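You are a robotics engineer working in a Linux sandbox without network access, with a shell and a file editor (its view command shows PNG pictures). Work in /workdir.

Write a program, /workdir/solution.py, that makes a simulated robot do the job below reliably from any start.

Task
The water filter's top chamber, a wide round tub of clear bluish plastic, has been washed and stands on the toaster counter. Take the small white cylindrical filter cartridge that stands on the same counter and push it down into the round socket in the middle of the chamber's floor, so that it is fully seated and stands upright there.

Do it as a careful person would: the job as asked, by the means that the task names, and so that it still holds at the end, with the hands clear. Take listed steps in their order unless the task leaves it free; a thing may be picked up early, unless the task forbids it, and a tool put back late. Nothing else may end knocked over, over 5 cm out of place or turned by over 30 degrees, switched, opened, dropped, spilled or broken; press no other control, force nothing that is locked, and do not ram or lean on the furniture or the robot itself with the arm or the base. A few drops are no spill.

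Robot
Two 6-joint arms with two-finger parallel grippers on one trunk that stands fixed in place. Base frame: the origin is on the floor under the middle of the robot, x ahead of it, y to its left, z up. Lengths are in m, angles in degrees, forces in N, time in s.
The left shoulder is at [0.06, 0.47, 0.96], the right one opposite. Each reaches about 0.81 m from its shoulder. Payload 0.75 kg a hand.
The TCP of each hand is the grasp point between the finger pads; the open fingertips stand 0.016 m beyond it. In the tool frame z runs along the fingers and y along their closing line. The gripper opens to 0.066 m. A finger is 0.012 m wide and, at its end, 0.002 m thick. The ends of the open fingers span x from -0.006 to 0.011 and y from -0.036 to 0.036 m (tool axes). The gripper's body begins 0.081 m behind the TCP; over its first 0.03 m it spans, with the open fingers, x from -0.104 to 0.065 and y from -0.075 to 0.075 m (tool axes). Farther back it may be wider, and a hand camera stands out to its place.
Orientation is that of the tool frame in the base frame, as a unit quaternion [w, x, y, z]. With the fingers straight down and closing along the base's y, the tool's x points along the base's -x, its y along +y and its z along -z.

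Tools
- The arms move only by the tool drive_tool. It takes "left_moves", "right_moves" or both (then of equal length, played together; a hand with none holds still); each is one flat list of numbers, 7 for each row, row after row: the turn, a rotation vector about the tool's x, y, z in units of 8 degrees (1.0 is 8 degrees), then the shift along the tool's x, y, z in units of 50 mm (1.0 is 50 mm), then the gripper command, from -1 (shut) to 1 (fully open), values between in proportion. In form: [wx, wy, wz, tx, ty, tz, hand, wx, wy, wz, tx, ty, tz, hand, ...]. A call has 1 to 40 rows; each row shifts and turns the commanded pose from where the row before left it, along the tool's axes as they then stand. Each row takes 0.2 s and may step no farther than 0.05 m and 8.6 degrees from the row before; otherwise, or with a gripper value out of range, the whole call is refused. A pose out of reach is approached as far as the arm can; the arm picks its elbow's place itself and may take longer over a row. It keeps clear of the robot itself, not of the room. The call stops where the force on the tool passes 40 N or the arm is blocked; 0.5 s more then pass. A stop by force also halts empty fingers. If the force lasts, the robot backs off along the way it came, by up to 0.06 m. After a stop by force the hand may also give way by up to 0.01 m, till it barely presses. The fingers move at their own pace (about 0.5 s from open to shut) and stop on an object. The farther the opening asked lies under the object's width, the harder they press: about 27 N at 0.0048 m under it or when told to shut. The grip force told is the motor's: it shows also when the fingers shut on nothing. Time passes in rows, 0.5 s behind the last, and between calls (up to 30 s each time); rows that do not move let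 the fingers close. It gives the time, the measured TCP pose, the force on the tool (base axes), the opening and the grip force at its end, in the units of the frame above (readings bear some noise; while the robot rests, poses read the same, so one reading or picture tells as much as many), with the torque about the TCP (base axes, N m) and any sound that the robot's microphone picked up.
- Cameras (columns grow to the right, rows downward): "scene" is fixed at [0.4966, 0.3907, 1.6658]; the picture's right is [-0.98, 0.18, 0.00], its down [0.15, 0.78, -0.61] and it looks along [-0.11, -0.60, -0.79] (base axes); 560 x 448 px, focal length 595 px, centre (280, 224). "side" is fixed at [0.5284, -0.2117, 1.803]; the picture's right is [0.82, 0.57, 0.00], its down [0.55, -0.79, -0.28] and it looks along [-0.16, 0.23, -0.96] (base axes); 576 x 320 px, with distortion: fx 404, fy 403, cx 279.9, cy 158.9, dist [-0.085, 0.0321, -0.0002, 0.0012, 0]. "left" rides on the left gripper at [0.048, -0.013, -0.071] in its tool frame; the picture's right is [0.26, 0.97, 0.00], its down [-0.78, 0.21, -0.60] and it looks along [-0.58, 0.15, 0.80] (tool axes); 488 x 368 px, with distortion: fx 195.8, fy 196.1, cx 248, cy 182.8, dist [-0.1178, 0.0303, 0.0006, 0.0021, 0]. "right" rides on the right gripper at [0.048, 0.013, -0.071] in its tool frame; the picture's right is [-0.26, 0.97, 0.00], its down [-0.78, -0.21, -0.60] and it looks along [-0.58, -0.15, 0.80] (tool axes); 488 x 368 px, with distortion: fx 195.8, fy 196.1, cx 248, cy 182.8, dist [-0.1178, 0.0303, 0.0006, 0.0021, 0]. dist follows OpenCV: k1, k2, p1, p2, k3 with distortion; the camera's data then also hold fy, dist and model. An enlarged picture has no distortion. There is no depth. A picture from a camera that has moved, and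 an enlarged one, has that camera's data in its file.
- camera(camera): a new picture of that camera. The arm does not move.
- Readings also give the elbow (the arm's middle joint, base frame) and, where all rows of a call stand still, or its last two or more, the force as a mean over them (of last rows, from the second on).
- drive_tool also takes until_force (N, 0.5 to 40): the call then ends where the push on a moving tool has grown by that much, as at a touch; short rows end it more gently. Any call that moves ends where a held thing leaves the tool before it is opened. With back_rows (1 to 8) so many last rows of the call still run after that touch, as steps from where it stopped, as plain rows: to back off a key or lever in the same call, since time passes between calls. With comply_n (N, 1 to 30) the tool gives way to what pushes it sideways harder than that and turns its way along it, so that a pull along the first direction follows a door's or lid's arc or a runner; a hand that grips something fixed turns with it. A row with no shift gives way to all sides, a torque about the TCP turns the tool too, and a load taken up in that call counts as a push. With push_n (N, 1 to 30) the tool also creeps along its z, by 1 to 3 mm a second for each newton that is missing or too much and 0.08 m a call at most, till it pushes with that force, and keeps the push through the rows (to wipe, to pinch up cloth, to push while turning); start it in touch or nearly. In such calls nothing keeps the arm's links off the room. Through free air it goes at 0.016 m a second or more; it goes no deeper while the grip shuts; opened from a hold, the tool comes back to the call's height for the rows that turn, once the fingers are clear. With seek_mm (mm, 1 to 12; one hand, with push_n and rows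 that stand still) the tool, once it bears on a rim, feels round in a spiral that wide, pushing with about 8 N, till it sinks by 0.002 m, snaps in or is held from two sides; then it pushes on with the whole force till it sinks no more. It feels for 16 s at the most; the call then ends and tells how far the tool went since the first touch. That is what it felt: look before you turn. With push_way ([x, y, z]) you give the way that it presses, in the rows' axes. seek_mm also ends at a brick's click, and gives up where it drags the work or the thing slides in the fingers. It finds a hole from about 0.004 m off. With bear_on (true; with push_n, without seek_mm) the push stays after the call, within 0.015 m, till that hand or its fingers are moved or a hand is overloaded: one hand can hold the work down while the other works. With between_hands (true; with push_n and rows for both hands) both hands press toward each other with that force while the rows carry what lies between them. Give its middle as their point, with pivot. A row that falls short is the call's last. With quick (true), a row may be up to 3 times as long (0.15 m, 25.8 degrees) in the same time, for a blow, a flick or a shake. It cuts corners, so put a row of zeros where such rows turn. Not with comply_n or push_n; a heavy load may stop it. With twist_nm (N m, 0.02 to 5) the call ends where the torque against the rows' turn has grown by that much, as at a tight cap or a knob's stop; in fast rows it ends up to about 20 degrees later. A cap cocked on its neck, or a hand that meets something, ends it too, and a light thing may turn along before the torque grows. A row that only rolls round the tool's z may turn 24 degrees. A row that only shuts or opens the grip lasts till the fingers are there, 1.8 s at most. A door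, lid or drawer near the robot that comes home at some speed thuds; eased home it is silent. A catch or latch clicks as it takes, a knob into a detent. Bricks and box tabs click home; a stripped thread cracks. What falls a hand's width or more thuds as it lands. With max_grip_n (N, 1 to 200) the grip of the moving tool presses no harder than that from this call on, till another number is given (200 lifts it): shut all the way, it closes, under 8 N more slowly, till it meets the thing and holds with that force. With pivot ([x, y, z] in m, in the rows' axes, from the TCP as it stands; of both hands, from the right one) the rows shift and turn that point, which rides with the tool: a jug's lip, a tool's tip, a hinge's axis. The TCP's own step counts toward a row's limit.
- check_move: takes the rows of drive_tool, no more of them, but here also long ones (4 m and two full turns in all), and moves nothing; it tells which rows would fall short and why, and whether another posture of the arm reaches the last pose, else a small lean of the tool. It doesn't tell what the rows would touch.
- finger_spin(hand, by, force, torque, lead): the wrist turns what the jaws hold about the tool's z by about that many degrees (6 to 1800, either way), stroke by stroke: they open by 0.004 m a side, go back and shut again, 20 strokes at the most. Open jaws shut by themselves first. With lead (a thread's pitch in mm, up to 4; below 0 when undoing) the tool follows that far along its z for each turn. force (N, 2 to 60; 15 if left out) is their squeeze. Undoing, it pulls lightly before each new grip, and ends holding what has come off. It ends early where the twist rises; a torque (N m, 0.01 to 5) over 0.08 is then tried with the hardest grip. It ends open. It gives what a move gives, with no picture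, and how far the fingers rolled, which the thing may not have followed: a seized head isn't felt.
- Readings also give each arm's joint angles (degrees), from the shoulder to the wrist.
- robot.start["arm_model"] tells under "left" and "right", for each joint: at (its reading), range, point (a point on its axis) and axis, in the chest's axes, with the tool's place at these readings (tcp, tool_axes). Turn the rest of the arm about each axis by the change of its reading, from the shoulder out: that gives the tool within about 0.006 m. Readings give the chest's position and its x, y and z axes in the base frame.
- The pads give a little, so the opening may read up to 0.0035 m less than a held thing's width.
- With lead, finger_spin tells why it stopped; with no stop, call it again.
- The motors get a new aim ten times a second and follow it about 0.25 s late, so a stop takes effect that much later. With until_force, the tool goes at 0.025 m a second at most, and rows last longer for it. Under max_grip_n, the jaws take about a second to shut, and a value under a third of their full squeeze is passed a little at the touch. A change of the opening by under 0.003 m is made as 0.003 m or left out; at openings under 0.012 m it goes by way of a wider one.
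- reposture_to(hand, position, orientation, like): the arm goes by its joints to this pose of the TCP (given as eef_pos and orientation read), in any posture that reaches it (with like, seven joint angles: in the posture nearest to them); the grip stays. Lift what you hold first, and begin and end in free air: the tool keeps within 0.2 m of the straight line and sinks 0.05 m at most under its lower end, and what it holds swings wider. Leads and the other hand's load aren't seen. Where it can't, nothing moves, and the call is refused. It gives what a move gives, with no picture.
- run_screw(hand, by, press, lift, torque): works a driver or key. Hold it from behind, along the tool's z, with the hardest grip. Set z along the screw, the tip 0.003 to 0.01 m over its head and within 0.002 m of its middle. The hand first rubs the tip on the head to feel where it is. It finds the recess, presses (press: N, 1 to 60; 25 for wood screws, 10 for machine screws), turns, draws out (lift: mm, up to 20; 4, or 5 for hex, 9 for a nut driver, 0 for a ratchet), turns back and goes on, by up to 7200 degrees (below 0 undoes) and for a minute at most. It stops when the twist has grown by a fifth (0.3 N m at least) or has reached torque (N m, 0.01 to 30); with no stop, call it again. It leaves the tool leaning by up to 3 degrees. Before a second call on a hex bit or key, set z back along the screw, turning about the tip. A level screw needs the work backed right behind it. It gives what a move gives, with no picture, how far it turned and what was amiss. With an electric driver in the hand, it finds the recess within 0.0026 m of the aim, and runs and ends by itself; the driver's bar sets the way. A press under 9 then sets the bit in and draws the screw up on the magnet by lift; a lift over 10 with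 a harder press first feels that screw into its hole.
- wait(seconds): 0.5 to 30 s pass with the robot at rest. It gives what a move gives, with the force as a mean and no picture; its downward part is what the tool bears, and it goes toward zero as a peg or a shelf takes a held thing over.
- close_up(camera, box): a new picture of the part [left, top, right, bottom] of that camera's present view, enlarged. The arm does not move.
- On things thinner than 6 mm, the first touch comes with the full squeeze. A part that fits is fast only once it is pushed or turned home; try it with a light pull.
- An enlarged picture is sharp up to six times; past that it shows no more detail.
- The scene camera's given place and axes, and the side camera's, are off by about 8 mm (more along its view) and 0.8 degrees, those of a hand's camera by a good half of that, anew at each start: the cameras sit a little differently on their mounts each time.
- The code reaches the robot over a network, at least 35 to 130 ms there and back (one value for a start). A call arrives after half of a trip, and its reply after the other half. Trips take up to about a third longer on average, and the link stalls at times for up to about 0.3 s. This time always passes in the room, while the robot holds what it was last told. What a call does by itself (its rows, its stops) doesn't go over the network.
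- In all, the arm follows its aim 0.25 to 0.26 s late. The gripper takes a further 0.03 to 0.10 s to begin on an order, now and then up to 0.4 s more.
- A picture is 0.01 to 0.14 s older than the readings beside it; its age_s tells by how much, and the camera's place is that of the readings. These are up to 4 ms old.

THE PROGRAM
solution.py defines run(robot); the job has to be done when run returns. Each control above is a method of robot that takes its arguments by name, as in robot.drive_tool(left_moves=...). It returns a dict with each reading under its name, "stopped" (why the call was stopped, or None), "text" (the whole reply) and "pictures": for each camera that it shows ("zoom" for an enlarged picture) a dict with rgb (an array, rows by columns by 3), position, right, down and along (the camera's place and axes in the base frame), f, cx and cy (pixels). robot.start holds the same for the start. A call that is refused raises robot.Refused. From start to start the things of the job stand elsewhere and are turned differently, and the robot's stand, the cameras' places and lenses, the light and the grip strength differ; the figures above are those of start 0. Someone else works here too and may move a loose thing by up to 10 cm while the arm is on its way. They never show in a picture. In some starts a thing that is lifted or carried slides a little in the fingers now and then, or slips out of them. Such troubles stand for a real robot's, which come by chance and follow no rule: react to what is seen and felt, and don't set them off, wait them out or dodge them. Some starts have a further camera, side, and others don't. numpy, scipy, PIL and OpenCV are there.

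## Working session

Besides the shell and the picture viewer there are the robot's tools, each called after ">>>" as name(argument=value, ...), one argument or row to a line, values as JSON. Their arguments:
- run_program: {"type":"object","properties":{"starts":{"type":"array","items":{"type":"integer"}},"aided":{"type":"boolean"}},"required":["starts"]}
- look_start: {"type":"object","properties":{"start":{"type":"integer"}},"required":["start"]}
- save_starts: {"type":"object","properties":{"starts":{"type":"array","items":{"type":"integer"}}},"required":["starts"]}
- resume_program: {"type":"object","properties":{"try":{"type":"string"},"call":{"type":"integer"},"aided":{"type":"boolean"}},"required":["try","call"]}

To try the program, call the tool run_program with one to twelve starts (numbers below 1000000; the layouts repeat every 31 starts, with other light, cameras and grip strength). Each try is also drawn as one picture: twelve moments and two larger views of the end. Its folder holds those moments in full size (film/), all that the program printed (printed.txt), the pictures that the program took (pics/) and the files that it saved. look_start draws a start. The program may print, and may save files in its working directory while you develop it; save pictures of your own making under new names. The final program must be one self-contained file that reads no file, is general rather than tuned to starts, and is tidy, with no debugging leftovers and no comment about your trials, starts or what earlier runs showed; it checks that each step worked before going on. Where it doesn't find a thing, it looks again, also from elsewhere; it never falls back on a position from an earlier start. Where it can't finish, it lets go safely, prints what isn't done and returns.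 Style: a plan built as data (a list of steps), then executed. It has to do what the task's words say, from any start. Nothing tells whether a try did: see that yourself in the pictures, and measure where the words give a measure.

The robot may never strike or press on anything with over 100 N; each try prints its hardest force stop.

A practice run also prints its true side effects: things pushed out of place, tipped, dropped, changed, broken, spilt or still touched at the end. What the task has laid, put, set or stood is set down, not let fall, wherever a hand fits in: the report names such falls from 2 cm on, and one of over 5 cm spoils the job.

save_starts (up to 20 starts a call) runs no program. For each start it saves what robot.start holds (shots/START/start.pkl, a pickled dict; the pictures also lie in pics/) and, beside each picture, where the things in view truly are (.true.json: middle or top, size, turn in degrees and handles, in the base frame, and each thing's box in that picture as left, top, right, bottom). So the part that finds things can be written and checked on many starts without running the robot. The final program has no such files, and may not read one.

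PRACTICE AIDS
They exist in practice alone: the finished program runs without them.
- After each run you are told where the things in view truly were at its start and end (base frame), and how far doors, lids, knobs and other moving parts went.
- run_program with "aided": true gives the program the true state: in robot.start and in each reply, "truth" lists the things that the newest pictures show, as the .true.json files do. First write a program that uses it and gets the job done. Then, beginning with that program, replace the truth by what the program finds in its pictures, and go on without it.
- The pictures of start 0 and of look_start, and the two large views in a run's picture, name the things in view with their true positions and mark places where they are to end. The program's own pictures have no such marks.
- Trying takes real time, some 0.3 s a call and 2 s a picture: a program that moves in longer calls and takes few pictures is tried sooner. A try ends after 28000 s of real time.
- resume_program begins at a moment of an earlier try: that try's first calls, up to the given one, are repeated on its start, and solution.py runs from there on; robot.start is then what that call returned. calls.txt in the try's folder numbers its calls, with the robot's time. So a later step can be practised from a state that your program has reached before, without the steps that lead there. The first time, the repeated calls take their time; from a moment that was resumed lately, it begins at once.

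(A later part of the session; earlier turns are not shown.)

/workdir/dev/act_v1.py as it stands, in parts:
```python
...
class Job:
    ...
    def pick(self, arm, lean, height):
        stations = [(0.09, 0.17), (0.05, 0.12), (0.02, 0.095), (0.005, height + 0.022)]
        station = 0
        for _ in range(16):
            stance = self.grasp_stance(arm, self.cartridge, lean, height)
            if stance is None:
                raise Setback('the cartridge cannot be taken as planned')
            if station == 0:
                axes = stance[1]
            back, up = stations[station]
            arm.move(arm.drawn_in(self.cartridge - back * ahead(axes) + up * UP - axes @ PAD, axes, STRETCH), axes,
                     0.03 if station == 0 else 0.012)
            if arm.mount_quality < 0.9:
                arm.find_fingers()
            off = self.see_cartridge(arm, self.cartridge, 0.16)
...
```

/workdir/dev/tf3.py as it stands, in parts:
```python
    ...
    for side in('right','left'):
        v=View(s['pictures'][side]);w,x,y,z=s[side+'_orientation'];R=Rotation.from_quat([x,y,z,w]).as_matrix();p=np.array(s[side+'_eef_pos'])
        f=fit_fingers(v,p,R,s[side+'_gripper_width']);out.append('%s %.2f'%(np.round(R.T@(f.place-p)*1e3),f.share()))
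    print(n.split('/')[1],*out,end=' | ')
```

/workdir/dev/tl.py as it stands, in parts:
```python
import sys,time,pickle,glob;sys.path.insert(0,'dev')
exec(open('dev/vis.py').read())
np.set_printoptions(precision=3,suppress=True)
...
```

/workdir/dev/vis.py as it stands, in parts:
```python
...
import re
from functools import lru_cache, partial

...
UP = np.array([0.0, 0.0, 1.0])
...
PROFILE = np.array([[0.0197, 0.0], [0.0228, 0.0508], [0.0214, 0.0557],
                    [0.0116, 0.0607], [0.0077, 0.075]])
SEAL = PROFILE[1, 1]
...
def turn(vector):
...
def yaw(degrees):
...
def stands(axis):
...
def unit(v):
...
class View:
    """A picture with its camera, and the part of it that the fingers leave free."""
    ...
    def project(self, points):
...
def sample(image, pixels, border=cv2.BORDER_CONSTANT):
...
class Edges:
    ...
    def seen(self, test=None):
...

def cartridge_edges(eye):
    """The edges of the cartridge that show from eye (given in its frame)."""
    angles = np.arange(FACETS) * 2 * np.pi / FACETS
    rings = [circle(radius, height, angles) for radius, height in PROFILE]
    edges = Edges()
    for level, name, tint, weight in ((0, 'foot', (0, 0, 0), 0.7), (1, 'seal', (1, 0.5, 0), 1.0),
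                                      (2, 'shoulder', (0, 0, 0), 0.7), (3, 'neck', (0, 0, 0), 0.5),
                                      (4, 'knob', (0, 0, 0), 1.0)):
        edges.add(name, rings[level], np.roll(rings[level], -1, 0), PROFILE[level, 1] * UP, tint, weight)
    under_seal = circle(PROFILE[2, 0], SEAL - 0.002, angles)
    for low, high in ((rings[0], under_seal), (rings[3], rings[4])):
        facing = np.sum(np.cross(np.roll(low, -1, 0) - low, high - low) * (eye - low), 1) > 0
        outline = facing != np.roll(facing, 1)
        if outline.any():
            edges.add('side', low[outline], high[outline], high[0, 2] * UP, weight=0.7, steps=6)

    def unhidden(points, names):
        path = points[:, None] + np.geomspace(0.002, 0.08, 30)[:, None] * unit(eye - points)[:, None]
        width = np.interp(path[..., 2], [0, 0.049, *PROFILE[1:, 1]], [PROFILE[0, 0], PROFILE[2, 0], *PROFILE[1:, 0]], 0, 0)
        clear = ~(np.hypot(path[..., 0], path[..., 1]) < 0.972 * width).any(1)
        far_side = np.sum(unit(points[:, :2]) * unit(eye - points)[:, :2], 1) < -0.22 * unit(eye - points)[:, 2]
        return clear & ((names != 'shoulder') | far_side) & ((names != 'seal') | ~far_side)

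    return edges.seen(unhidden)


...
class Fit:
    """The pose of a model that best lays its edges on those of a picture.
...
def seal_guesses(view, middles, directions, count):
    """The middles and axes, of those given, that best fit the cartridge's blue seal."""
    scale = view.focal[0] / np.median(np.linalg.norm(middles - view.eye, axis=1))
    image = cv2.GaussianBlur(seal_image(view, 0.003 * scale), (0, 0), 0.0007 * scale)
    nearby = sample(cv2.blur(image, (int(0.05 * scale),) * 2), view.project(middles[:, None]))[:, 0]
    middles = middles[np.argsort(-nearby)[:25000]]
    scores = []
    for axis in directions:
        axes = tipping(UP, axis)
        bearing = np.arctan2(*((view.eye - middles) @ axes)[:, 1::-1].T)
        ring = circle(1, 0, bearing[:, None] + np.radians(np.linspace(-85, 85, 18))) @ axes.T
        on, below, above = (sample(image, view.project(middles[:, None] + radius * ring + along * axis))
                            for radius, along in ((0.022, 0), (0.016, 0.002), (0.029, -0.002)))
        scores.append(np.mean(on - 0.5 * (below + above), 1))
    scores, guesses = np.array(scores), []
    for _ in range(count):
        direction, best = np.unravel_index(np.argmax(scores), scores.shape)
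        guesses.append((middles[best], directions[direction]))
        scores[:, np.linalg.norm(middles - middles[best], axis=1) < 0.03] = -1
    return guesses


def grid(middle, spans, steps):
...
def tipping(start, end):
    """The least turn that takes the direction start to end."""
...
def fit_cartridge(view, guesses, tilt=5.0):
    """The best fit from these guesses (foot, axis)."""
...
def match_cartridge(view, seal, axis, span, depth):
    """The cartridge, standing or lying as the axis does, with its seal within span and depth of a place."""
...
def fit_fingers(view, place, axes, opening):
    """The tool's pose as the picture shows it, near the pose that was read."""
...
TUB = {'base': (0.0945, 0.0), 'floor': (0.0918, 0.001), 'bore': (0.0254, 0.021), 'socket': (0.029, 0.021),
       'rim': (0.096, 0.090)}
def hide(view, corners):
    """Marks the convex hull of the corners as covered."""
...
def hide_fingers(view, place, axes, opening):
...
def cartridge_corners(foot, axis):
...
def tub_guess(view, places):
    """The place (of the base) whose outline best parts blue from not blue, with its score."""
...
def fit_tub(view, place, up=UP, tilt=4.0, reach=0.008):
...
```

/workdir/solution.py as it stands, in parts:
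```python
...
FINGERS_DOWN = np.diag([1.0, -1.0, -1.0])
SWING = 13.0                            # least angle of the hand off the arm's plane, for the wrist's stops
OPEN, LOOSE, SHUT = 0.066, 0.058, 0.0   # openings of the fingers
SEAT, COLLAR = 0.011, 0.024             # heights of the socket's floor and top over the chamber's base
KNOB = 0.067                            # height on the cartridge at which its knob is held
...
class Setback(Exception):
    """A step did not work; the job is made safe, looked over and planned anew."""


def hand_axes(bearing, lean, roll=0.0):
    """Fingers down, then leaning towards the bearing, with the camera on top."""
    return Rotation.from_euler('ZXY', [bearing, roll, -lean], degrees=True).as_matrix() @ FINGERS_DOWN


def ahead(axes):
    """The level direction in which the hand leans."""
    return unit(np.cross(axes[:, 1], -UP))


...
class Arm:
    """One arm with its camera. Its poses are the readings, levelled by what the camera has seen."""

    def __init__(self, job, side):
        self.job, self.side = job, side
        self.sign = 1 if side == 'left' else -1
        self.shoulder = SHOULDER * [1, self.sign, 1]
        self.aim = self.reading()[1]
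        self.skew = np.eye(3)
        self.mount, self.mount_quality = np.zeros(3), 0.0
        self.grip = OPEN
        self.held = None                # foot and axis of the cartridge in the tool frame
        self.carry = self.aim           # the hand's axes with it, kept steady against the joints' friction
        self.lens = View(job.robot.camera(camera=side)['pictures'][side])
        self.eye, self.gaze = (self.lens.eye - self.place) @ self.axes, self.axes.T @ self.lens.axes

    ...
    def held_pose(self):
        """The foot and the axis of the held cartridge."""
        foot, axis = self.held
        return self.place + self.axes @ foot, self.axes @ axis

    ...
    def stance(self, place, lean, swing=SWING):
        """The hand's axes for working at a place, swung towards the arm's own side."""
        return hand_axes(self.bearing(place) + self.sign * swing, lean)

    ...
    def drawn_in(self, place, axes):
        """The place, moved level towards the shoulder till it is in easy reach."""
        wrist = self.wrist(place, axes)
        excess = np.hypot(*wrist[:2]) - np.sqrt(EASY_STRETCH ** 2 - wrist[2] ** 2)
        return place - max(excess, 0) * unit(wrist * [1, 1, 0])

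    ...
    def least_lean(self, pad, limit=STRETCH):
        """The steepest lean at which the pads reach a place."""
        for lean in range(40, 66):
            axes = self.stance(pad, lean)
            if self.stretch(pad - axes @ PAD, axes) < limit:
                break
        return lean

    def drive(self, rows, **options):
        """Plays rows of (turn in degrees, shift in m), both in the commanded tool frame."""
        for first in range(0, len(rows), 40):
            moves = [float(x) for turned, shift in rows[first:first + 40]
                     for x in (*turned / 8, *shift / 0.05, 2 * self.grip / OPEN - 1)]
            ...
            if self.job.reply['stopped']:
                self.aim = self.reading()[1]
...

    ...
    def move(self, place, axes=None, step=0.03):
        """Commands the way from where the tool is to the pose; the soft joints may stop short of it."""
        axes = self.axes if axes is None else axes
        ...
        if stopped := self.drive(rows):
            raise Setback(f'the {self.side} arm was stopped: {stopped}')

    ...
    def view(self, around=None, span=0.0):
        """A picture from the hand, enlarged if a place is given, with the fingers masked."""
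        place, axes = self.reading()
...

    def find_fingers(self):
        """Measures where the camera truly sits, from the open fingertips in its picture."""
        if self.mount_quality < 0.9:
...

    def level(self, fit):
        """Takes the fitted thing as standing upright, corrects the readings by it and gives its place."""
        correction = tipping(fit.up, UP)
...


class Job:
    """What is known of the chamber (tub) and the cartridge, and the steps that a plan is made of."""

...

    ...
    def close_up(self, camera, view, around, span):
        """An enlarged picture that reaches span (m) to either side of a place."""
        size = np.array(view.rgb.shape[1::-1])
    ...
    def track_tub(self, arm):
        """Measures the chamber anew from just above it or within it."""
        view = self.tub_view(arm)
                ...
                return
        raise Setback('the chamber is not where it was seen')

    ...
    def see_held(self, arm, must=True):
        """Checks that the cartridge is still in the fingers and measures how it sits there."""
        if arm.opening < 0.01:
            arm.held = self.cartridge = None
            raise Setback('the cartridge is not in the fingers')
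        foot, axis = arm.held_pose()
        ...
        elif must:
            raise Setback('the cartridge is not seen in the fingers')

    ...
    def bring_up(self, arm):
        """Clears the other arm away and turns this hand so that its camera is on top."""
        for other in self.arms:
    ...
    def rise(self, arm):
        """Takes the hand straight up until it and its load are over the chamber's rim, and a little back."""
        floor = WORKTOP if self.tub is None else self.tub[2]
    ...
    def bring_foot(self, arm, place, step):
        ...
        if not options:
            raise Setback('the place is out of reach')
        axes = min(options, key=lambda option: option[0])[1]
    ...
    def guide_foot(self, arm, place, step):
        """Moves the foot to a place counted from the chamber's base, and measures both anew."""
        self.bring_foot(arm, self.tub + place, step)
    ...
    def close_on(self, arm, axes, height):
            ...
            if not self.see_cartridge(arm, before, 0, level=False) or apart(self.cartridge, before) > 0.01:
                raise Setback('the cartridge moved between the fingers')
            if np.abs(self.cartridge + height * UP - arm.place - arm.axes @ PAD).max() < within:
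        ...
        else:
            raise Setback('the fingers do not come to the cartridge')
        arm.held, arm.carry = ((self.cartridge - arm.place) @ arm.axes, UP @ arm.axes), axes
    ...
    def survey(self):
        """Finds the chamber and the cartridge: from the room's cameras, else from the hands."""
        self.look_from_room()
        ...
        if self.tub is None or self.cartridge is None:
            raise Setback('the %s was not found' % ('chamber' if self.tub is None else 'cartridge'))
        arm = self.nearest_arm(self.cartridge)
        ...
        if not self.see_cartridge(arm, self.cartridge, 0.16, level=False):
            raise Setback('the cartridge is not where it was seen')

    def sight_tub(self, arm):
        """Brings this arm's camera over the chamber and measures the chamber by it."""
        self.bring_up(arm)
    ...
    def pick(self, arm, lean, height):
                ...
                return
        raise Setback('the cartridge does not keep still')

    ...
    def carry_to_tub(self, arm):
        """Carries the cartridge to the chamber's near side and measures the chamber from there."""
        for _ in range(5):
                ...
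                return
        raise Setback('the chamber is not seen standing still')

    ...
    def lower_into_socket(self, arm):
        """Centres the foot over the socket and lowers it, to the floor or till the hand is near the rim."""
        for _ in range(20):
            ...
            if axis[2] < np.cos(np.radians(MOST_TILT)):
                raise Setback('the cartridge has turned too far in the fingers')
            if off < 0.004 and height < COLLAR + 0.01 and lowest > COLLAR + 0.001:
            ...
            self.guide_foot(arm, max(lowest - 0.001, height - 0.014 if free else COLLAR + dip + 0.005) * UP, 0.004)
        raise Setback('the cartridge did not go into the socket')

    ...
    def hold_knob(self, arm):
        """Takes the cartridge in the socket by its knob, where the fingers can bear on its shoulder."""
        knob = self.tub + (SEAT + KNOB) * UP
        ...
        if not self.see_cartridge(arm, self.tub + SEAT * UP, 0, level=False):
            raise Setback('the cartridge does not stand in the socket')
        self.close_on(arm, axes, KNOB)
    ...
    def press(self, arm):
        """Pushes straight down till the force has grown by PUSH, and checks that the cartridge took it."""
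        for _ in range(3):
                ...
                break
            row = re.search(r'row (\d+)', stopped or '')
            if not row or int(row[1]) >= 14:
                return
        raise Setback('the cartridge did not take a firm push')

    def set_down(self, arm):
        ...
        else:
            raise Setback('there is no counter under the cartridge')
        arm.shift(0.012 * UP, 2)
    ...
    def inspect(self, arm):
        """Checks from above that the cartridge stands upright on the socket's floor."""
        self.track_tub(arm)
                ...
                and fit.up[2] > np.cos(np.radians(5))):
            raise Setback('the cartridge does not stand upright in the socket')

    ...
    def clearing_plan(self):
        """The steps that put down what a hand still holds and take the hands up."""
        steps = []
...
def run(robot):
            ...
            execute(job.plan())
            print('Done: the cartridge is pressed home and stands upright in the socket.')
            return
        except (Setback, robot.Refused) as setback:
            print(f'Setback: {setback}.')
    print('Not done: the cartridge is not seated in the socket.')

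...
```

```bash
cd /workdir; python3 - <<'E'
s=open('dev/vis.py').read()
s=s.replace('''        on, below, above = (sample(image, view.project(middles[:, None] + radius * ring + along * axis))
                            for radius, along in ((0.022, 0), (0.016, 0.002), (0.029, -0.002)))
''','''        across = 0.0065 * (ring if stands(axis) else axis)
        on, below, above = (sample(image, view.project(middles[:, None] + 0.022 * ring + k * across)) for k in (0, -1, 1))
''')
open('dev/vis.py','w').write(s)
E
python3 dev/tl.py | cut -c1-110
cat > dev/act.py <<'E'


SHOULDER = np.array([0.06, 0.47, 0.96])
WRIST = 0.2                             # from the TCP back to the wrist
STRETCH = 0.577                         # farthest from its shoulder that the wrist works well
EASY_STRETCH, FULL_STRETCH = 0.555, 0.595
WORKTOP = 0.91                          # usual height of a counter, where searches begin
PAD = np.array([0.003, 0.0, 0.005])     # middle of the pads in the tool frame
FINGERS_DOWN = np.diag([1.0, -1.0, -1.0])
SWING = 13.0                            # least angle of the hand off the arm's plane, for the wrist's stops
OPEN, LOOSE, SHUT = 0.066, 0.058, 0.0   # openings of the fingers
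SEAT, COLLAR = 0.011, 0.024             # heights of the socket's floor and top over the chamber's base
DEEP_GRIP, SAFE_GRIP, HIGH_GRIP = 0.035, 0.04, 0.047    # heights on the cartridge at which its body is held
KNOB = 0.067                            # height at which its knob is held
LYING = np.array([0.999, 0.0, 0.035])   # its axis when it lies
MOST_TILT = 21
LOW, HIGH = 0.022, 0.125                # heights at which it is carried along the counter and over the rim
SIGHT_BIAS = 0.0012                     # seen from within, the chamber seems this much too far ahead
PUSH = 32.0                             # N
ROUNDS = 12

Grasp = namedtuple('Grasp', 'cost axes height')


class Setback(Exception):
    """A step did not work; the job is made safe, looked over and planned anew."""


def hand_axes(bearing, lean, roll=0.0):
    """Fingers down, then leaning towards the bearing, with the camera on top."""
    return Rotation.from_euler('ZXY', [bearing, roll, -lean], degrees=True).as_matrix() @ FINGERS_DOWN


def heading(way):
    return np.degrees(np.arctan2(way[1], way[0]))


def flat(way):
    return way * [1, 1, 0]


def ahead(axes):
    """The level direction in which the hand leans."""
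    return unit(flat(axes[:, 2]))


def leaning(axes, angle, way):
    return turn(np.radians(angle) * np.cross(way, UP)) @ axes


def apart(a, b):
    return np.hypot(*(a - b)[:2])


@lru_cache(maxsize=None)
def hand_outline(opening):
    """Points along the edges of the fingers, the palm, the motor and the camera, in the tool frame."""
    half = opening / 2
    lines = [((-0.003, half + 0.002, 0.016), (-0.027, half + 0.026, -0.048)),
             ((0.009, half + 0.002, 0.016), (0.022, half + 0.028, -0.042)),
             ((-0.020, half + 0.026, -0.048), (-0.020, half + 0.026, -0.081)),
             ((-0.025, 0.052, -0.06), (-0.025, 0.052, -0.09)),
             ((-0.021, 0.0, -0.081), (-0.021, 0.075, -0.081)),
             ((-0.021, 0.075, -0.081), (-0.021, 0.075, -0.105)),
             ((-0.021, 0.075, -0.081), (0.024, 0.075, -0.081)),
             ((-0.029, 0.0, -0.092), (-0.029, 0.035, -0.092)),
             ((-0.029, 0.025, -0.102), (-0.104, 0.025, -0.102)),
             ((-0.029, 0.0, -0.102), (-0.104, 0.0, -0.102)),
             ((0.035, 0.035, -0.058), (0.07, 0.035, -0.08)),
             ((0.07, 0.0, -0.08), (0.07, 0.035, -0.08))]
    points = np.vstack([np.linspace(a, b, 20) for a, b in lines])
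    return np.vstack([points, points * [1, -1, 1]])


def headroom(place, axes, tub, opening):
    """How high over the chamber's rim those parts of the hand are that cross its wall."""
    points = place + hand_outline(opening) @ axes.T - tub
    radius, height = TUB['rim']
    at_wall = np.abs(np.hypot(*points[:, :2].T) - radius + 0.002) < 0.004
    return np.min(points[at_wall, 2] - height, initial=1.0)


def clearance(place, axes, tub):
    """How far the open hand is from the outside of the chamber, and how high over the counter."""
    points = place + hand_outline(OPEN) @ axes.T - tub
    beyond = np.column_stack([np.hypot(*points[:, :2].T), points[:, 2]]) - TUB['rim']
    return np.linalg.norm(np.maximum(beyond, 0), axis=1).min(), points[:, 2].min()


class Arm:
    """One arm with its camera. Its poses are the readings, levelled by what the camera has seen."""

    def __init__(self, job, side):
        self.job, self.side = job, side
        self.sign = 1 if side == 'left' else -1
        self.shoulder = SHOULDER * [1, self.sign, 1]
        self.aim = self.reading()[1]
        self.skew = np.eye(3)
        self.mount, self.mount_quality = np.zeros(3), 0.0
        self.grip = OPEN
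        self.held = None                # foot and axis of the cartridge in the tool frame
        self.carry = self.aim           # the hand's axes with it, kept steady against the joints' friction
        self.lens = View(job.robot.camera(camera=side)['pictures'][side])
        self.eye, self.gaze = (self.lens.eye - self.place) @ self.axes, self.axes.T @ self.lens.axes

    def reading(self):
        w, x, y, z = self.job.reply[self.side + '_orientation']
        return np.array(self.job.reply[self.side + '_eef_pos']), Rotation.from_quat([x, y, z, w]).as_matrix()

    @property
    def place(self):
        return self.reading()[0]

    @property
    def axes(self):
        return self.skew @ self.reading()[1]

    @property
    def opening(self):
        return self.job.reply[self.side + '_gripper_width']

    def held_pose(self):
        """The foot and the axis of the held cartridge."""
        foot, axis = self.held
        return self.place + self.axes @ foot, self.axes @ axis

    def held_bottom(self):
        return cartridge_corners(*self.held_pose())[:, 2].min()

    def bearing(self, place):
        return heading(place - self.shoulder)

    def outward(self, place):
        return unit(flat(place - self.shoulder))

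    def stance(self, place, lean, swing=SWING):
        """The hand's axes for working at a place, swung towards the arm's own side."""
        return hand_axes(self.bearing(place) + self.sign * swing, lean)

    def angles(self, place, axes):
        """The hand's swing (0 to 360, between the wrist's stops) and its leans to the left and outward."""
        axes = yaw(-self.bearing(place)) @ axes
        tip = tipping(-UP, axes[:, 2])
        left, inward, _ = Rotation.from_matrix(tip).as_rotvec(degrees=True)
        return np.array([self.sign * heading(tip.T @ axes[:, 0]) % 360, left, -inward])

    def posed(self, place, angles):
        swing, left, outward = angles
        return yaw(self.bearing(place)) @ turn(np.radians([left, -outward, 0])) @ hand_axes(self.sign * swing, 0)

    def wrist(self, place, axes):
        return place - WRIST * self.skew.T @ axes[:, 2] - self.shoulder

    def stretch(self, place, axes):
        return np.linalg.norm(self.wrist(place, axes))

    def drawn_in(self, place, axes):
        """The place, moved level towards the shoulder till it is in easy reach."""
        wrist = self.wrist(place, axes)
        excess = np.hypot(*wrist[:2]) - np.sqrt(EASY_STRETCH ** 2 - wrist[2] ** 2)
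        return place - max(excess, 0) * unit(flat(wrist))

    def leaned(self, place, axes):
        """The axes, leaning as much farther out as the reach demands."""
        options = [leaning(axes, extra, self.outward(place)) for extra in np.arange(0, 15, 0.5)]
        return next((axes for axes in options if self.stretch(place, axes) < STRETCH), options[-1])

    def least_lean(self, pad, limit=STRETCH):
        """The steepest lean at which the pads reach a place."""
        for lean in range(40, 66):
            axes = self.stance(pad, lean)
            if self.stretch(pad - axes @ PAD, axes) < limit:
                break
        return lean

    def drive(self, rows, **options):
        """Plays rows of (turn in degrees, shift in m), both in the commanded tool frame."""
        for first in range(0, len(rows), 40):
            moves = [float(x) for turned, shift in rows[first:first + 40]
                     for x in (*turned / 8, *shift / 0.05, 2 * self.grip / OPEN - 1)]
            self.job.reply = self.job.robot.drive_tool(**{self.side + '_moves': moves}, **options)
            if self.job.reply['stopped']:
                self.aim = self.reading()[1]
                return self.job.reply['stopped']
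            for turned, _ in rows[first:first + 40]:
                self.aim = self.aim @ turn(np.radians(turned))

    def shift(self, way, count, **options):
        return self.drive([(np.zeros(3), self.aim.T @ way / count)] * count, **options)

    def move(self, place, axes, step=0.03):
        """Commands the way from where the tool is to the pose; the soft joints may stop short of it."""
        start, lead = self.place, self.aim @ self.axes.T
        first, last = self.angles(start, self.axes), self.angles(place, axes)
        last[0] = np.clip(last[0], 2, 358)
        for count in itertools.count(int(np.linalg.norm(place - start) / step) + 1):
            aims = [self.aim] + [lead @ self.posed(start + share * (place - start), first + share * (last - first))
                                 for share in np.arange(1, count + 1) / count]
            turns = Rotation.from_matrix([a.T @ b for a, b in zip(aims, aims[1:])]).as_rotvec(degrees=True)
            if np.linalg.norm(turns, axis=1).max() < min(7, 300 * step):
                break
        rows = [(turned, aim.T @ (place - start) / count) for turned, aim in zip(turns, aims)]
        if stopped := self.drive(rows):
            raise Setback(f'the {self.side} arm was stopped: {stopped}')

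    def settle(self, place, axes, step, within):
        for _ in range(4):
            self.move(place, axes, step)
            if np.linalg.norm(self.place - place) < within:
                break

    def set_grip(self, opening):
        self.grip = opening
        self.shift(np.zeros(3), 2)

    def view(self, around=None, span=0.0):
        """A picture from the hand, enlarged if a place is given, with the fingers masked."""
        place, axes = self.reading()
        if around is None:
            view = View(self.job.robot.camera(camera=self.side)['pictures'][self.side])
        else:
            self.lens.eye, self.lens.axes = place + self.axes @ (self.eye - self.mount), self.axes @ self.gaze
            view = self.job.close_up(self.side, self.lens, around, span)
        view.eye = place + self.skew @ (view.eye - place - axes @ self.mount)
        view.axes = self.skew @ view.axes
        hide_fingers(view, place, self.axes, self.opening)
        return view

    def find_fingers(self):
        """Measures where the camera truly sits, from the open fingertips in its picture."""
        if self.mount_quality < 0.9:
            view = self.view(self.place + 0.008 * self.axes[:, 2], 0.062)
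            view.free[:] = 1
            fit = fit_fingers(view, self.place - self.axes @ self.mount, self.axes, self.opening)
            if fit.share() > max(self.mount_quality, 0.6):
                self.mount, self.mount_quality = self.mount + self.axes.T @ (fit.place - self.place), fit.share()

    def level(self, fit):
        """Takes the fitted thing as standing upright, corrects the readings by it and gives its place."""
        correction = tipping(fit.up, UP)
        self.skew = correction @ self.skew
        return self.place + correction @ (fit.place - self.place)


class Job:
    """What is known of the chamber (tub) and the cartridge, and the steps that a plan is made of."""

    def __init__(self, robot):
        self.robot, self.reply = robot, robot.start
        self.arms = [Arm(self, 'right'), Arm(self, 'left')]
        self.tub = None                         # middle of the chamber's base
        self.foot, self.axis = None, UP         # of the cartridge, while no hand holds it
        self.counter = WORKTOP
        self.done = False

    # Looking

    def close_up(self, camera, view, around, span):
        """An enlarged picture that reaches span (m) to either side of a place."""
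        size = np.array(view.rgb.shape[1::-1])
        half = size / size[0] * np.clip(view.focal[0] * span / np.linalg.norm(around - view.eye), size[0] / 12, size[0] / 2)
        middle = np.clip(view.project(around), half, size - half)
        box = [int(x) for x in np.r_[middle - half, middle + half]]
        return View(self.robot.close_up(camera=camera, box=box)['pictures']['zoom'])

    def search_tub(self, view, places):
        score, place = tub_guess(view, places)
        fit = fit_tub(view, tub_guess(view, grid(place, [0.012, 0.012, 0.024], [0.003, 0.003, 0.004]))[1])
        return fit if score > 0.3 and fit.share('rim') > 0.7 and fit.share('rim', 'floor', 'base') > 0.55 else None

    def search_cartridge(self, view, places, enlarge):
        """Looks for the cartridge over these places of the counter, first for it standing, then for it lying."""
        pixels = view.project(places + 0.04 * UP)
        places = places[(pixels > 0).all(1) & (pixels < view.rgb.shape[1::-1]).all(1)]
        if len(places):
            for height, directions in ((SEAL, [UP]), (0.022, [yaw(angle) @ LYING for angle in range(0, 180, 15)])):
                for seal, axis in seal_guesses(view, places + height * UP, directions, 4):
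                    if fit := match_cartridge(enlarge(seal, 0.085), seal, axis, 0.03, 0.024):
                        return fit

    def note_cartridge(self, fit):
        self.foot, self.axis = fit.place, UP if stands(fit.up) else yaw(heading(fit.up)) @ LYING

    def look_from_room(self):
        worktop = np.array([0.62, 0.0, WORKTOP])
        for camera in ('scene', 'side'):
            if camera in self.robot.start['pictures'] and (self.tub is None or self.foot is None):
                view = View(self.robot.camera(camera=camera)['pictures'][camera])
                if self.tub is None and (fit := self.search_tub(view, grid(worktop, [0.3, 0.55, 0], [0.008] * 3))):
                    self.tub = np.r_[fit.place[:2], WORKTOP]
                if self.foot is None and (fit := self.search_cartridge(
                        view, grid(worktop, [0.3, 0.55, 0], [0.002] * 3), partial(self.close_up, camera, view))):
                    self.note_cartridge(fit)
                    self.foot = np.r_[self.foot[:2], WORKTOP + (0 if stands(self.axis) else 0.02)]

    def tub_view(self, arm):
        view = arm.view()
        if arm.held or self.foot is not None:
            hide(view, cartridge_corners(*(arm.held_pose() if arm.held else (self.foot, self.axis))))
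        return view

    def see_tub(self, arm, middle, span):
        fit = self.search_tub(self.tub_view(arm), grid(middle, [span, span, 0.012], [0.005, 0.005, 0.012]))
        if fit:
            self.tub = arm.level(fit)
            self.counter = self.tub[2]
        return fit

    def track_tub(self, arm):
        """Measures the chamber anew from just above it or within it."""
        view = self.tub_view(arm)
        for reach in (0.008, 0.02):
            fit = fit_tub(view, self.tub, tilt=1.5, reach=reach)
            if fit.share() > 0.6:
                self.tub = fit.place - SIGHT_BIAS * ahead(arm.axes)
                return
        raise Setback('the chamber is not where it was seen')

    def see_cartridge(self, arm, foot, axis, span=0.0):
        """Looks closely where the cartridge is thought to be, then within span all round."""
        seal = foot + SEAL * axis
        fit = match_cartridge(arm.view(seal - 0.008 * axis, 0.07), seal, axis, 0.02, 0.016)
        if not fit and span:
            fit = self.search_cartridge(arm.view(), grid(np.r_[foot[:2], self.counter], [span, span, 0], [0.002] * 3), arm.view)
        if fit:
            self.note_cartridge(fit)
        return fit

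    def see_held(self, arm, must=True):
        """Checks that the cartridge is still in the fingers and measures how it sits there."""
        if arm.opening < 0.01:
            arm.held = None
            raise Setback('the cartridge is not in the fingers')
        foot, axis = arm.held_pose()
        view = arm.view(foot + PROFILE[2, 1] * axis, 0.045)
        fit = fit_cartridge(view, [(foot, axis)], 3.0)
        if fit.share() < 0.7:
            pad = arm.place + arm.axes @ PAD
            heights = (KNOB - 0.005, KNOB + 0.001) if arm.opening < 0.034 else np.arange(0.022, 0.062, 0.006)
            axes = [turn(np.radians(angle) * arm.axes[:, 1]) @ axis for angle in range(-36, 37, 6)]
            fit = max(fit, fit_cartridge(view, [(pad - h * a, a) for a in axes for h in heights]), key=Fit.share)
        if fit.share() > 0.5:
            arm.held = (fit.place - arm.place) @ arm.axes, fit.up @ arm.axes
        elif must:
            raise Setback('the cartridge is not seen in the fingers')

    def in_socket(self, arm):
        """Whether the held cartridge's foot is within the socket, or well centred in its mouth."""
        foot = arm.held_pose()[0]
        off, height = apart(foot, self.tub), foot[2] - self.tub[2]
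        return height < COLLAR - 0.003 and off < 0.007 or height < COLLAR + 0.007 and off < 0.0016

    # Getting about

    def look_over(self, arm, place):
        axes = arm.stance(place, 58)
        arm.move(arm.drawn_in(np.r_[place[:2], self.counter + 0.23] - 0.17 * ahead(axes), axes), axes)

    def park(self, arm):
        if abs(arm.place[1]) < 0.4 or arm.place[0] > 0.42:
            home = np.array([0.29, arm.sign * 0.45, 1.16])
            swing, _, lean = arm.angles(arm.place, arm.axes)
            arm.move(home, arm.posed(home, [np.clip(swing, 25, 335), 0, lean]), 0.04)

    def bring_up(self, arm):
        """Clears the other arm away and turns this hand so that its camera is on top."""
        self.park(self.other_arm(arm))
        if arm.angles(arm.place, arm.axes)[0] > 90:
            ready = np.array([0.30, arm.sign * 0.33, 1.17])
            arm.move(ready, arm.stance(ready, 0, 25), 0.04)
            arm.move(ready + 0.06 * UP, arm.stance(ready, 30, 25))

    def rise(self, arm):
        """Takes the hand straight up until it and its load are over the chamber's rim, and a little back."""
        for height, back in ((0.125, 0.0), (0.185, 0.04)):
            if arm.place[2] < self.counter + height - 0.01:
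                place = np.r_[arm.place[:2], self.counter + height] - back * arm.outward(arm.place)
                axes = arm.leaned(place, arm.axes)
                if arm.stretch(place, axes) > STRETCH:
                    place = arm.drawn_in(place, axes)
                arm.settle(place, axes, 0.01, 0.012)

    def bring_foot(self, arm, place, step):
        """Moves the held cartridge so that its foot comes to the place, as upright as reach and room allow."""
        foot, axis = arm.held
        upright = tipping(arm.axes @ axis, UP) @ arm.axes
        swing = arm.angles(arm.place, arm.axes)[0]
        upright = min((yaw(arm.bearing(place) + side - heading(upright[:, 2])) @ upright for side in (SWING, -SWING)),
                      key=lambda axes: abs(arm.angles(place, axes)[0] - swing))
        options = []
        for tilt in np.arange(-20, 35, 0.5):
            axes = leaning(upright, tilt, ahead(upright))
            if arm.stretch(place - axes @ foot, axes) < STRETCH:
                if apart(place, self.tub) < 0.01:
                    lowest = np.r_[place[:2], self.tub[2] + COLLAR - 0.007]
                    lacking = -headroom(lowest - axes @ foot, axes, self.tub, arm.opening) - max(0, -5 - tilt) * -0.01
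                else:
                    lacking = 0.012 - clearance(place - axes @ foot, axes, np.r_[self.tub[:2], self.counter])[1]
                options.append((abs(tilt) + 1000 * max(lacking, 0), axes))
        if not options:
            raise Setback('the place is out of reach')
        axes = min(options, key=lambda option: option[0])[1]
        if (Rotation.from_matrix(arm.carry.T @ axes).magnitude() > np.radians(1.5)
                or arm.stretch(place - arm.carry @ foot, arm.carry) > STRETCH + 0.002):
            arm.carry = axes
        arm.move(place - arm.carry @ foot, arm.carry, step)

    def guide_foot(self, arm, place, step):
        """Moves the foot to a place counted from the chamber's base, and measures both anew."""
        self.bring_foot(arm, self.tub + place, step)
        self.see_held(arm)
        self.track_tub(arm)

    def pad_place(self, height):
        """Where the pads take the cartridge at that height on it."""
        return self.foot + height * self.axis + (0 if stands(self.axis) else 0.003) * UP

    def close_on(self, arm, axes, height):
        """Brings the pads to that height on the cartridge and shuts them."""
        for within in (0.0015, 0.002, 0.002, 0.0025, 0.003, 0.004, 0.005, 0.006):
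            before = self.pad_place(height)
            arm.move(before - axes @ PAD, axes, 0.008)
            if not self.see_cartridge(arm, self.foot, self.axis) or apart(self.pad_place(height), before) > 0.01:
                raise Setback('the cartridge moved between the fingers')
            if np.abs(self.pad_place(height) - arm.place - arm.axes @ PAD).max() < within:
                break
        else:
            raise Setback('the fingers do not come to the cartridge')
        arm.held, arm.carry = ((self.foot - arm.place) @ arm.axes, self.axis @ arm.axes), axes
        self.foot = None
        arm.set_grip(SHUT)
        self.see_held(arm)

    # Steps

    def survey(self):
        """Finds the chamber and the cartridge: from the room's cameras, else from the hands."""
        self.foot = None
        self.look_from_room()
        if self.tub is None or self.foot is None:
            for arm in self.arms:
                self.park(arm)
            self.look_from_room()
        for arm in self.arms:
            for sideways in (0.1, 0.35, -0.05):
                if self.tub is None or self.foot is None:
                    spot = np.array([0.6, arm.sign * sideways, WORKTOP])
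                    self.bring_up(arm)
                    self.look_over(arm, spot)
                    if self.tub is None:
                        self.see_tub(arm, spot, 0.25)
                    if self.foot is None:
                        self.see_cartridge(arm, spot, UP, 0.3)
        if self.tub is None or self.foot is None:
            raise Setback('the %s was not found' % ('chamber' if self.tub is None else 'cartridge'))
        arm = self.nearest_arm(self.foot)
        self.sight_tub(arm)
        self.look_over(arm, self.foot)
        if not self.see_cartridge(arm, self.foot, self.axis, 0.16):
            raise Setback('the cartridge is not where it was seen')

    def sight_tub(self, arm):
        """Brings this arm's camera over the chamber and measures the chamber by it."""
        self.bring_up(arm)
        self.look_over(arm, self.tub)
        arm.find_fingers()
        if not self.see_tub(arm, self.tub, 0.12):
            self.tub = None
            raise Setback('the chamber is not where it was seen')

    def pick(self, arm, choose):
        """Closes in on the cartridge, looking again at each station, and takes it with the grasp that choose gives."""
        stations = [(0.13, 0.135), (0.07, 0.085), (0.03, 0.058), (0.007, 0.022)]
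        station, standing = 0, stands(self.axis)
        for _ in range(16):
            if station == 0 and (stands(self.axis) != standing or not (grasp := choose(arm))):
                raise Setback('the cartridge cannot be taken as planned')
            back, up = stations[station]
            before, axis = self.pad_place(grasp.height), self.axis
            place = before - back * flat(grasp.axes[:, 2]) + up * UP - grasp.axes @ PAD
            arm.move(place, arm.leaned(place, grasp.axes), 0.03 if station == 0 else 0.012)
            arm.find_fingers()
            if not (fit := self.see_cartridge(arm, self.foot, self.axis, 0.16)):
                raise Setback('the cartridge is not where it was seen')
            if stands(self.axis):
                self.foot = arm.level(fit)
            if apart(self.pad_place(grasp.height), before) > 0.012 or self.axis @ axis < np.cos(np.radians(8)):
                if station > 1:
                    self.rise(arm)
                station = 0
            elif (station := station + 1) == len(stations):
                self.counter = cartridge_corners(self.foot, self.axis)[:, 2].min()
                return self.close_on(arm, grasp.axes, grasp.height)
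        raise Setback('the cartridge does not keep still')

    def lift(self, arm, height):
        """Raises the cartridge to that height over the counter and checks the hold."""
        place = arm.place + (self.counter + height - arm.held_bottom()) * UP
        arm.settle(place, arm.leaned(place, arm.carry), 0.012, 0.01)
        self.see_held(arm)

    def check_hold(self, arm):
        foot, axis = arm.held
        if (PAD - foot) @ axis > SEAL + 0.002 or arm.held_pose()[1][2] < np.cos(np.radians(MOST_TILT)):
            raise Setback('the cartridge has slid in the fingers')

    def carry_to_tub(self, arm):
        """Carries the cartridge to the chamber's near side and measures the chamber from there."""
        for _ in range(5):
            tub = self.tub
            axes = arm.stance(tub, 48)
            arm.move(arm.drawn_in(tub - 0.14 * ahead(axes) + 0.185 * UP, axes), axes, 0.015)
            self.see_held(arm, must=False)
            if not self.see_tub(arm, tub, 0.12):
                self.tub = None
                self.look_from_room()
                self.tub = tub if self.tub is None else self.tub
            elif apart(self.tub, tub) < 0.01:
                return
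        raise Setback('the chamber is not seen standing still')

    def enter_tub(self, arm):
        way = ahead(arm.stance(self.tub, 45))
        for back, up in ((0.06, 0.116), (0.02, 0.08), (0.0, 0.056), (0.0, 0.042)):
            self.guide_foot(arm, up * UP - back * way, 0.008)

    def lower_into_socket(self, arm):
        """Centres the foot over the socket and lowers it, to the floor or till the hand is near the rim."""
        for _ in range(24):
            foot, axis = arm.held_pose()
            off, height = apart(foot, self.tub), foot[2] - self.tub[2]
            dip = PROFILE[0, 0] * np.hypot(*axis[:2])
            lowest = max(SEAT + dip, height + 0.001 - headroom(arm.place, arm.axes, self.tub, arm.opening))
            if self.in_socket(arm) and height < lowest + 0.003:
                return
            if axis[2] < np.cos(np.radians(MOST_TILT)):
                raise Setback('the cartridge has turned too far in the fingers')
            if off < 0.004 and height < lowest + 0.005 and lowest > COLLAR + 0.008:
                raise Setback('the cartridge sits too deep in the fingers')
            free = self.in_socket(arm) or off < 0.002 and height < COLLAR + dip + 0.012
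            self.guide_foot(arm, max(lowest - 0.001, height - 0.014 if free else COLLAR + dip + 0.005) * UP, 0.004)
        raise Setback('the cartridge did not go into the socket')

    def let_go(self, arm):
        self.foot, axis = arm.held_pose()
        self.axis = UP if stands(axis) else axis
        arm.set_grip(LOOSE)
        arm.held = None

    def hold_knob(self, arm):
        """Takes the cartridge in the socket by its knob, where the fingers can bear on its shoulder."""
        knob = self.tub + (SEAT + KNOB) * UP
        axes = arm.stance(knob, max(arm.least_lean(knob), min(arm.least_lean(knob, EASY_STRETCH), 48)))
        place = knob + 0.008 * UP - axes @ PAD
        arm.settle(place, arm.leaned(place, axes), 0.008, 0.006)
        self.track_tub(arm)
        if not self.see_cartridge(arm, self.tub + SEAT * UP, UP):
            raise Setback('the cartridge does not stand in the socket')
        self.close_on(arm, axes, KNOB)
        self.track_tub(arm)

    def press(self, arm):
        """Pushes straight down till the force has grown by PUSH, and checks that the cartridge took it."""
        for _ in range(3):
            stopped = arm.shift(-0.1 * UP, 40, until_force=PUSH)
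            if not stopped:
                arm.shift(0.1 * UP, 20)
            self.see_held(arm)
            self.track_tub(arm)
            if not self.in_socket(arm):
                break
            row = re.search(r'row (\d+)', stopped or '')
            if not row or int(row[1]) >= 14:
                return
        raise Setback('the cartridge did not take a firm push')

    def carry_low(self, arm, spot):
        """Carries the upright cartridge just over the counter, round the chamber, to a spot."""
        middle = flat((arm.held_pose()[0] + spot) / 2 - self.tub)
        for place in (self.tub + unit(middle) * max(np.linalg.norm(middle), 0.175), spot):
            if apart(arm.held_pose()[0], spot) > 0.04 or place is spot:
                self.bring_foot(arm, np.r_[place[:2], self.counter + LOW], 0.015)
                self.see_held(arm, must=False)

    def put_down(self, arm):
        """Lowers the cartridge where it is, upright if it nearly is, till the counter bears it, and lets go."""
        self.see_held(arm, must=False)
        for height, step in ((0.03, 0.012), (0.006, 0.006)):
            foot, axis = arm.held_pose()
            if arm.held_bottom() > self.counter + height or axis[2] < 0.99 and height < 0.01:
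                if stands(axis):
                    self.bring_foot(arm, np.r_[foot[:2], self.counter + height], step)
                else:
                    arm.move(arm.place + (self.counter + height - arm.held_bottom()) * UP, arm.carry, step)
                self.see_held(arm, must=False)
        still = 0
        for _ in range(12):
            before = arm.place[2]
            arm.shift(-0.007 * UP, 2)
            still = still + 1 if before - arm.place[2] < 0.002 else 0
            if still >= (1 if arm.held_bottom() < self.counter + 0.006 else 3):
                arm.shift((0.005 + 0.007 * still) * UP, 2)
                return self.let_go(arm)
        raise Setback('there is no counter under the cartridge')

    def turn_lying(self, arm):
        """Carries the lying cartridge to the free spot and turns it there so that it can be stood up."""
        _, place, axes = self.best_lay(arm, arm.carry, arm.held[1])
        place = place + 0.045 * UP
        arm.carry = axes
        arm.settle(place, arm.leaned(place, axes), 0.025, 0.01)

    def stand_up(self, arm):
        """Rolls the hand half round over the free spot, which brings the lying cartridge upright."""
        spot = self.free_spot(arm)
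        arm.move(arm.drawn_in(spot + 0.09 * UP, arm.carry), arm.carry, 0.015)
        self.bring_foot(arm, spot + 0.05 * UP, 0.025)

    def withdraw(self, arm):
        self.rise(arm)
        arm.set_grip(OPEN)

    def inspect(self, arm):
        """Checks from above that the cartridge stands upright on the socket's floor."""
        self.track_tub(arm)
        fit = self.see_cartridge(arm, self.tub + SEAT * UP, UP)
        if not (fit and apart(fit.place, self.tub) < 0.008 and fit.place[2] < self.tub[2] + COLLAR - 0.003
                and fit.up[2] > np.cos(np.radians(5))):
            raise Setback('the cartridge does not stand upright in the socket')
        self.done = True

    # Planning

    def nearest_arm(self, place):
        return min(self.arms, key=lambda arm: apart(place, arm.shoulder))

    def other_arm(self, arm):
        return self.arms[arm is self.arms[0]]

    def free_spot(self, arm):
        """A place beside the chamber, on this arm's side, with room all round."""
        return np.r_[self.tub[:2] + [-0.07, arm.sign * 0.24], self.counter]

    def shared_spot(self, arm):
        """A place before the chamber, on this arm's side, that the other arm reaches too."""
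        return np.r_[self.tub[:2] + [-0.1, arm.sign * 0.106], self.counter]

    def awkwardness(self, arm, pad, axes, stretch=STRETCH):
        """What speaks against having the open hand there; infinite where it cannot be."""
        place = pad - axes @ PAD
        if arm.stretch(place + 0.005 * UP, axes) > stretch:
            return np.inf
        swing, _, outward = arm.angles(place, axes)
        from_tub, from_counter = clearance(place, axes, np.r_[self.tub[:2], self.counter])
        if abs(swing - 180) > 181 - SWING or outward < -15 or from_tub < 0.005 or from_counter < 0.004:
            return np.inf
        return 1000 * (max(0.02 - from_tub, 0) + max(0.014 - from_counter, 0))

    def socket_lean(self, arm):
        return arm.least_lean(self.tub + (COLLAR + 0.044) * UP)

    def socket_grip(self, arm, lean):
        """The height at which the cartridge has to be held for the hand to stay over the rim at that lean."""
        pad = self.tub + 0.07 * UP
        axes = arm.stance(pad, lean)
        lowest_pad = 0.071 - headroom(pad - axes @ PAD, axes, self.tub, 0.044)
        return max(DEEP_GRIP, min(lowest_pad - SEAT - 0.006, SAFE_GRIP), lowest_pad - COLLAR - 0.004)

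    def standing_grasp(self, arm, options, swings, stretch=STRETCH):
        """The best grasp of the standing cartridge, of options (cost, lean, height); a hand that faces the
        counter is farthest from the things at its back and sides."""
        grasps = []
        for (cost, lean, height), swing in itertools.product(options, swings):
            axes = arm.stance(self.foot, lean, swing)
            cost += self.awkwardness(arm, self.pad_place(height), axes, stretch) + 0.3 * abs(heading(axes[:, 2]))
            grasps.append(Grasp(cost, axes, height))
        return cheapest(grasps)

    def socket_grasp(self, arm):
        """A grasp with which this arm can bring the cartridge into the socket."""
        least = self.socket_lean(arm)
        highest = min(max(self.socket_grip(arm, least + 2), SAFE_GRIP), HIGH_GRIP + 0.002)
        options = [(2 * (lean - least), lean, self.socket_grip(arm, lean)) for lean in range(least, 66)]
        return self.standing_grasp(arm, [option for option in options if option[2] <= highest], np.arange(SWING, 60, 4))

    def fetching_grasp(self, arm):
        """Any grasp of the standing cartridge, as deep and as easy as may be."""
        options = [(abs(lean - 44) + 2000 * (height - DEEP_GRIP), lean, height)
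                   for lean in range(30, 69, 2) for height in (DEEP_GRIP, HIGH_GRIP, KNOB)]
        swings = np.arange(SWING, 86, 8)
        return (self.standing_grasp(arm, options, np.r_[swings, -swings])
                or self.standing_grasp(arm, options, [SWING], FULL_STRETCH))

    def lying_grasps(self, arm, way, leans):
        """Grasps across the lying cartridge, the hand leaning along it towards its foot (way -1) or its knob."""
        for askew, lean, roll in itertools.product((0, -8, 8, -16, 16), leans, (0, -8, 8, -16, 16)):
            axes = hand_axes(heading(way * self.axis) + askew, lean, roll)
            cost = self.awkwardness(arm, self.pad_place(DEEP_GRIP), axes) + abs(askew) + 0.7 * abs(roll)
            yield Grasp(cost, axes, DEEP_GRIP), lean

    def standing_up_grasp(self, arm):
        return cheapest(grasp._replace(cost=grasp.cost + abs(lean - 44)) for grasp, lean in self.lying_grasps(arm, -1, range(28, 53, 4)))

    def best_lay(self, arm, axes, axis):
        """Cost and pose of the hand that lay the cartridge (axis in the tool frame) at the free spot, with its foot
        as nearly towards the counter's back as the arm can turn it."""
        pad, lays = self.free_spot(arm) + 0.024 * UP, []
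        for off in range(-180, 180, 10):
            turned = yaw(arm.bearing(pad) + arm.sign * 25 + off - heading(-axes @ axis)) @ axes
            lays.append((abs(off) + self.awkwardness(arm, pad, turned), pad - turned @ PAD, turned))
        return min(lays, key=lambda lay: lay[0])

    def turning_grasp(self, arm):
        grasps = [grasp for way in (-1, 1) for grasp, _ in self.lying_grasps(arm, way, range(-10, 56, 5)) if grasp.cost < np.inf]
        return cheapest(grasp._replace(cost=3 * grasp.cost + self.best_lay(arm, grasp.axes, self.axis @ grasp.axes)[0])
                        for grasp in sorted(grasps, key=lambda grasp: grasp.cost)[:60])

    def plan(self):
        """The steps (each with its arm and what else it takes) from the present state on. A plan that only brings
        the cartridge into a better state is followed by a new survey."""
        near = self.nearest_arm(self.foot)
        far = self.other_arm(near)
        inside = apart(self.foot + 0.03 * self.axis, self.tub) < TUB['rim'][0]
        if not stands(self.axis):
            if self.standing_up_grasp(near):
                steps = [(self.pick, near, self.standing_up_grasp), (self.lift, near, 0.05), (self.stand_up, near)]
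            else:
                steps = [(self.pick, near, self.turning_grasp), (self.lift, near, 0.04), (self.turn_lying, near)]
            return steps + [(self.put_down, near), (self.withdraw, near)]

        arm, steps = near, []
        if not inside:
            need, far_need = (self.socket_grip(arm, self.socket_lean(arm)) for arm in (near, far))
            arm = far if need > max(SAFE_GRIP, far_need + 0.002) else near
            if not self.socket_grasp(arm):
                spot = self.free_spot(near) if arm is near else self.shared_spot(near)
                steps += [(self.pick, near, self.fetching_grasp), (self.lift, near, LOW), (self.carry_low, near, spot),
                          (self.put_down, near), (self.withdraw, near)]
            if steps or arm is far:
                steps += [(self.sight_tub, arm)]
            steps += [(self.pick, arm, self.socket_grasp), (self.lift, arm, LOW), (self.check_hold, arm),
                      (self.lift, arm, HIGH), (self.check_hold, arm), (self.carry_to_tub, arm), (self.enter_tub, arm),
                      (self.lower_into_socket, arm), (self.let_go, arm)]
        return steps + [(step, arm) for step in (self.hold_knob, self.lower_into_socket, self.press, self.let_go,
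                                                 self.withdraw, self.inspect, self.park)]

    def clearing_plan(self):
        """The steps that put down what a hand still holds and take the hands up."""
        steps = []
        for arm in self.arms:
            if arm.held and arm.opening < 0.01:
                arm.held = None
            if arm.held and self.in_socket(arm):
                steps += [(self.let_go, arm)]
            elif arm.held:
                off = flat(arm.held_pose()[0] - self.tub)
                if np.linalg.norm(off) < 0.125 or arm.held_bottom() > self.counter + 0.06 and off[0] < -0.11:
                    steps += [(self.rise, arm), (self.bring_foot, arm, self.shared_spot(arm) + HIGH * UP, 0.015)]
                steps += [(self.put_down, arm)]
            if arm.held or arm.grip < OPEN or arm.place[2] < self.counter + 0.17:
                steps += [(self.withdraw, arm)]
        return steps


def cheapest(grasps):
    return min((grasp for grasp in grasps if grasp.cost < np.inf), key=lambda grasp: grasp.cost, default=None)


def execute(plan):
    for step, *arguments in plan:
        step(*arguments)


def run(robot):
    job = Job(robot)
    for _ in range(ROUNDS):
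        try:
            execute(job.clearing_plan())
            job.survey()
            execute(job.plan())
        except (Setback, robot.Refused) as setback:
            print(f'Setback: {setback}.')
        if job.done:
            print('Done: the cartridge is pressed home and stands upright in the socket.')
            return
    for plan in (job.clearing_plan, lambda: [(job.park, arm) for arm in job.arms]):
        try:
            execute(plan())
        except (Setback, robot.Refused) as setback:
            print(f'Setback: {setback}.')
    print('Not done: the cartridge is not seated in the socket.')
E
sed -i 's/^from functools import lru_cache, partial/from collections import namedtuple\nfrom functools import lru_cache, partial/' dev/vis.py
sed -i 's/ - max(0, -5 - tilt) \* -0.01$/ + 0.01 * max(0, -5 - tilt)/' dev/act.py; grep -n "0.01 \* max" dev/act.py
```

```text
022_start7 32 scene 1.4s [(15, 165), (669, 0), (698, 0), (638, 0)] 0.7s (array([-0.008, -0.018,  0.032]), arra
022_start7 38 side 1.4s [(18, 165), (26, 0), (39, 135), (225, 0)] 0.7s (array([ 0.002, -0.004,  0.013]), array
022_start7 57 right 1.5s [(14, 165), (22, 105), (29, 75), (497, 15)] 0.7s (array([-0.012,  0.017,  0.008]), ar
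022_start7 64 right 1.3s [(5, 150), (346, 15), (394, 29), (379, 45)] 0.7s (array([-0.023,  0.005,  0.016]), ar
022_start7 71 right 1.4s [(11, 150), (322, 105), (365, 119), (44, 45)] 0.7s (array([-0.012,  0.019,  0.011]), 
022_start7 78 left 1.4s [(60, 15), (455, 105), (123, 59), (499, 119)] 
022_start7 85 left 1.4s [(531, 29), (236, 75), (562, 135), (567, 89)] 
022_start9 29 scene 1.5s [(483, 165), (16, 165), (452, 165), (30, 0)] 0.8s (array([ 0.009,  0.015, -0.014]), a
022_start9 35 side 1.4s [(464, 0), (23, 0), (430, 0), (454, 89)] 0.8s (array([ 0.009,  0.002, -0.015]), array(
022_start9 54 right 1.3s [(21, 0), (10, 135), (449, 0), (528, 165)] 0.8s (array([-0.005,  0.015,  0.007]), arr
022_start9 61 right 1.6s [(9, 165), (34, 15), (43, 119), (31, 150)] 0.9s (array([-0.006,  0.031, -0.018]), arr
022_start9 68 right 1.5s [(404, 105), (509, 0), (583, 165), (434, 0)] 
022_start9 75 left 1.7s [(212, 75), (370, 75), (223, 119), (198, 45)] 
022_start9 82 left 1.5s [(478, 119), (496, 119), (507, 15), (200, 75)] 
396:                    lacking = -headroom(lowest - axes @ foot, axes, self.tub, arm.opening) + 0.01 * max(0, -5 - tilt)
```

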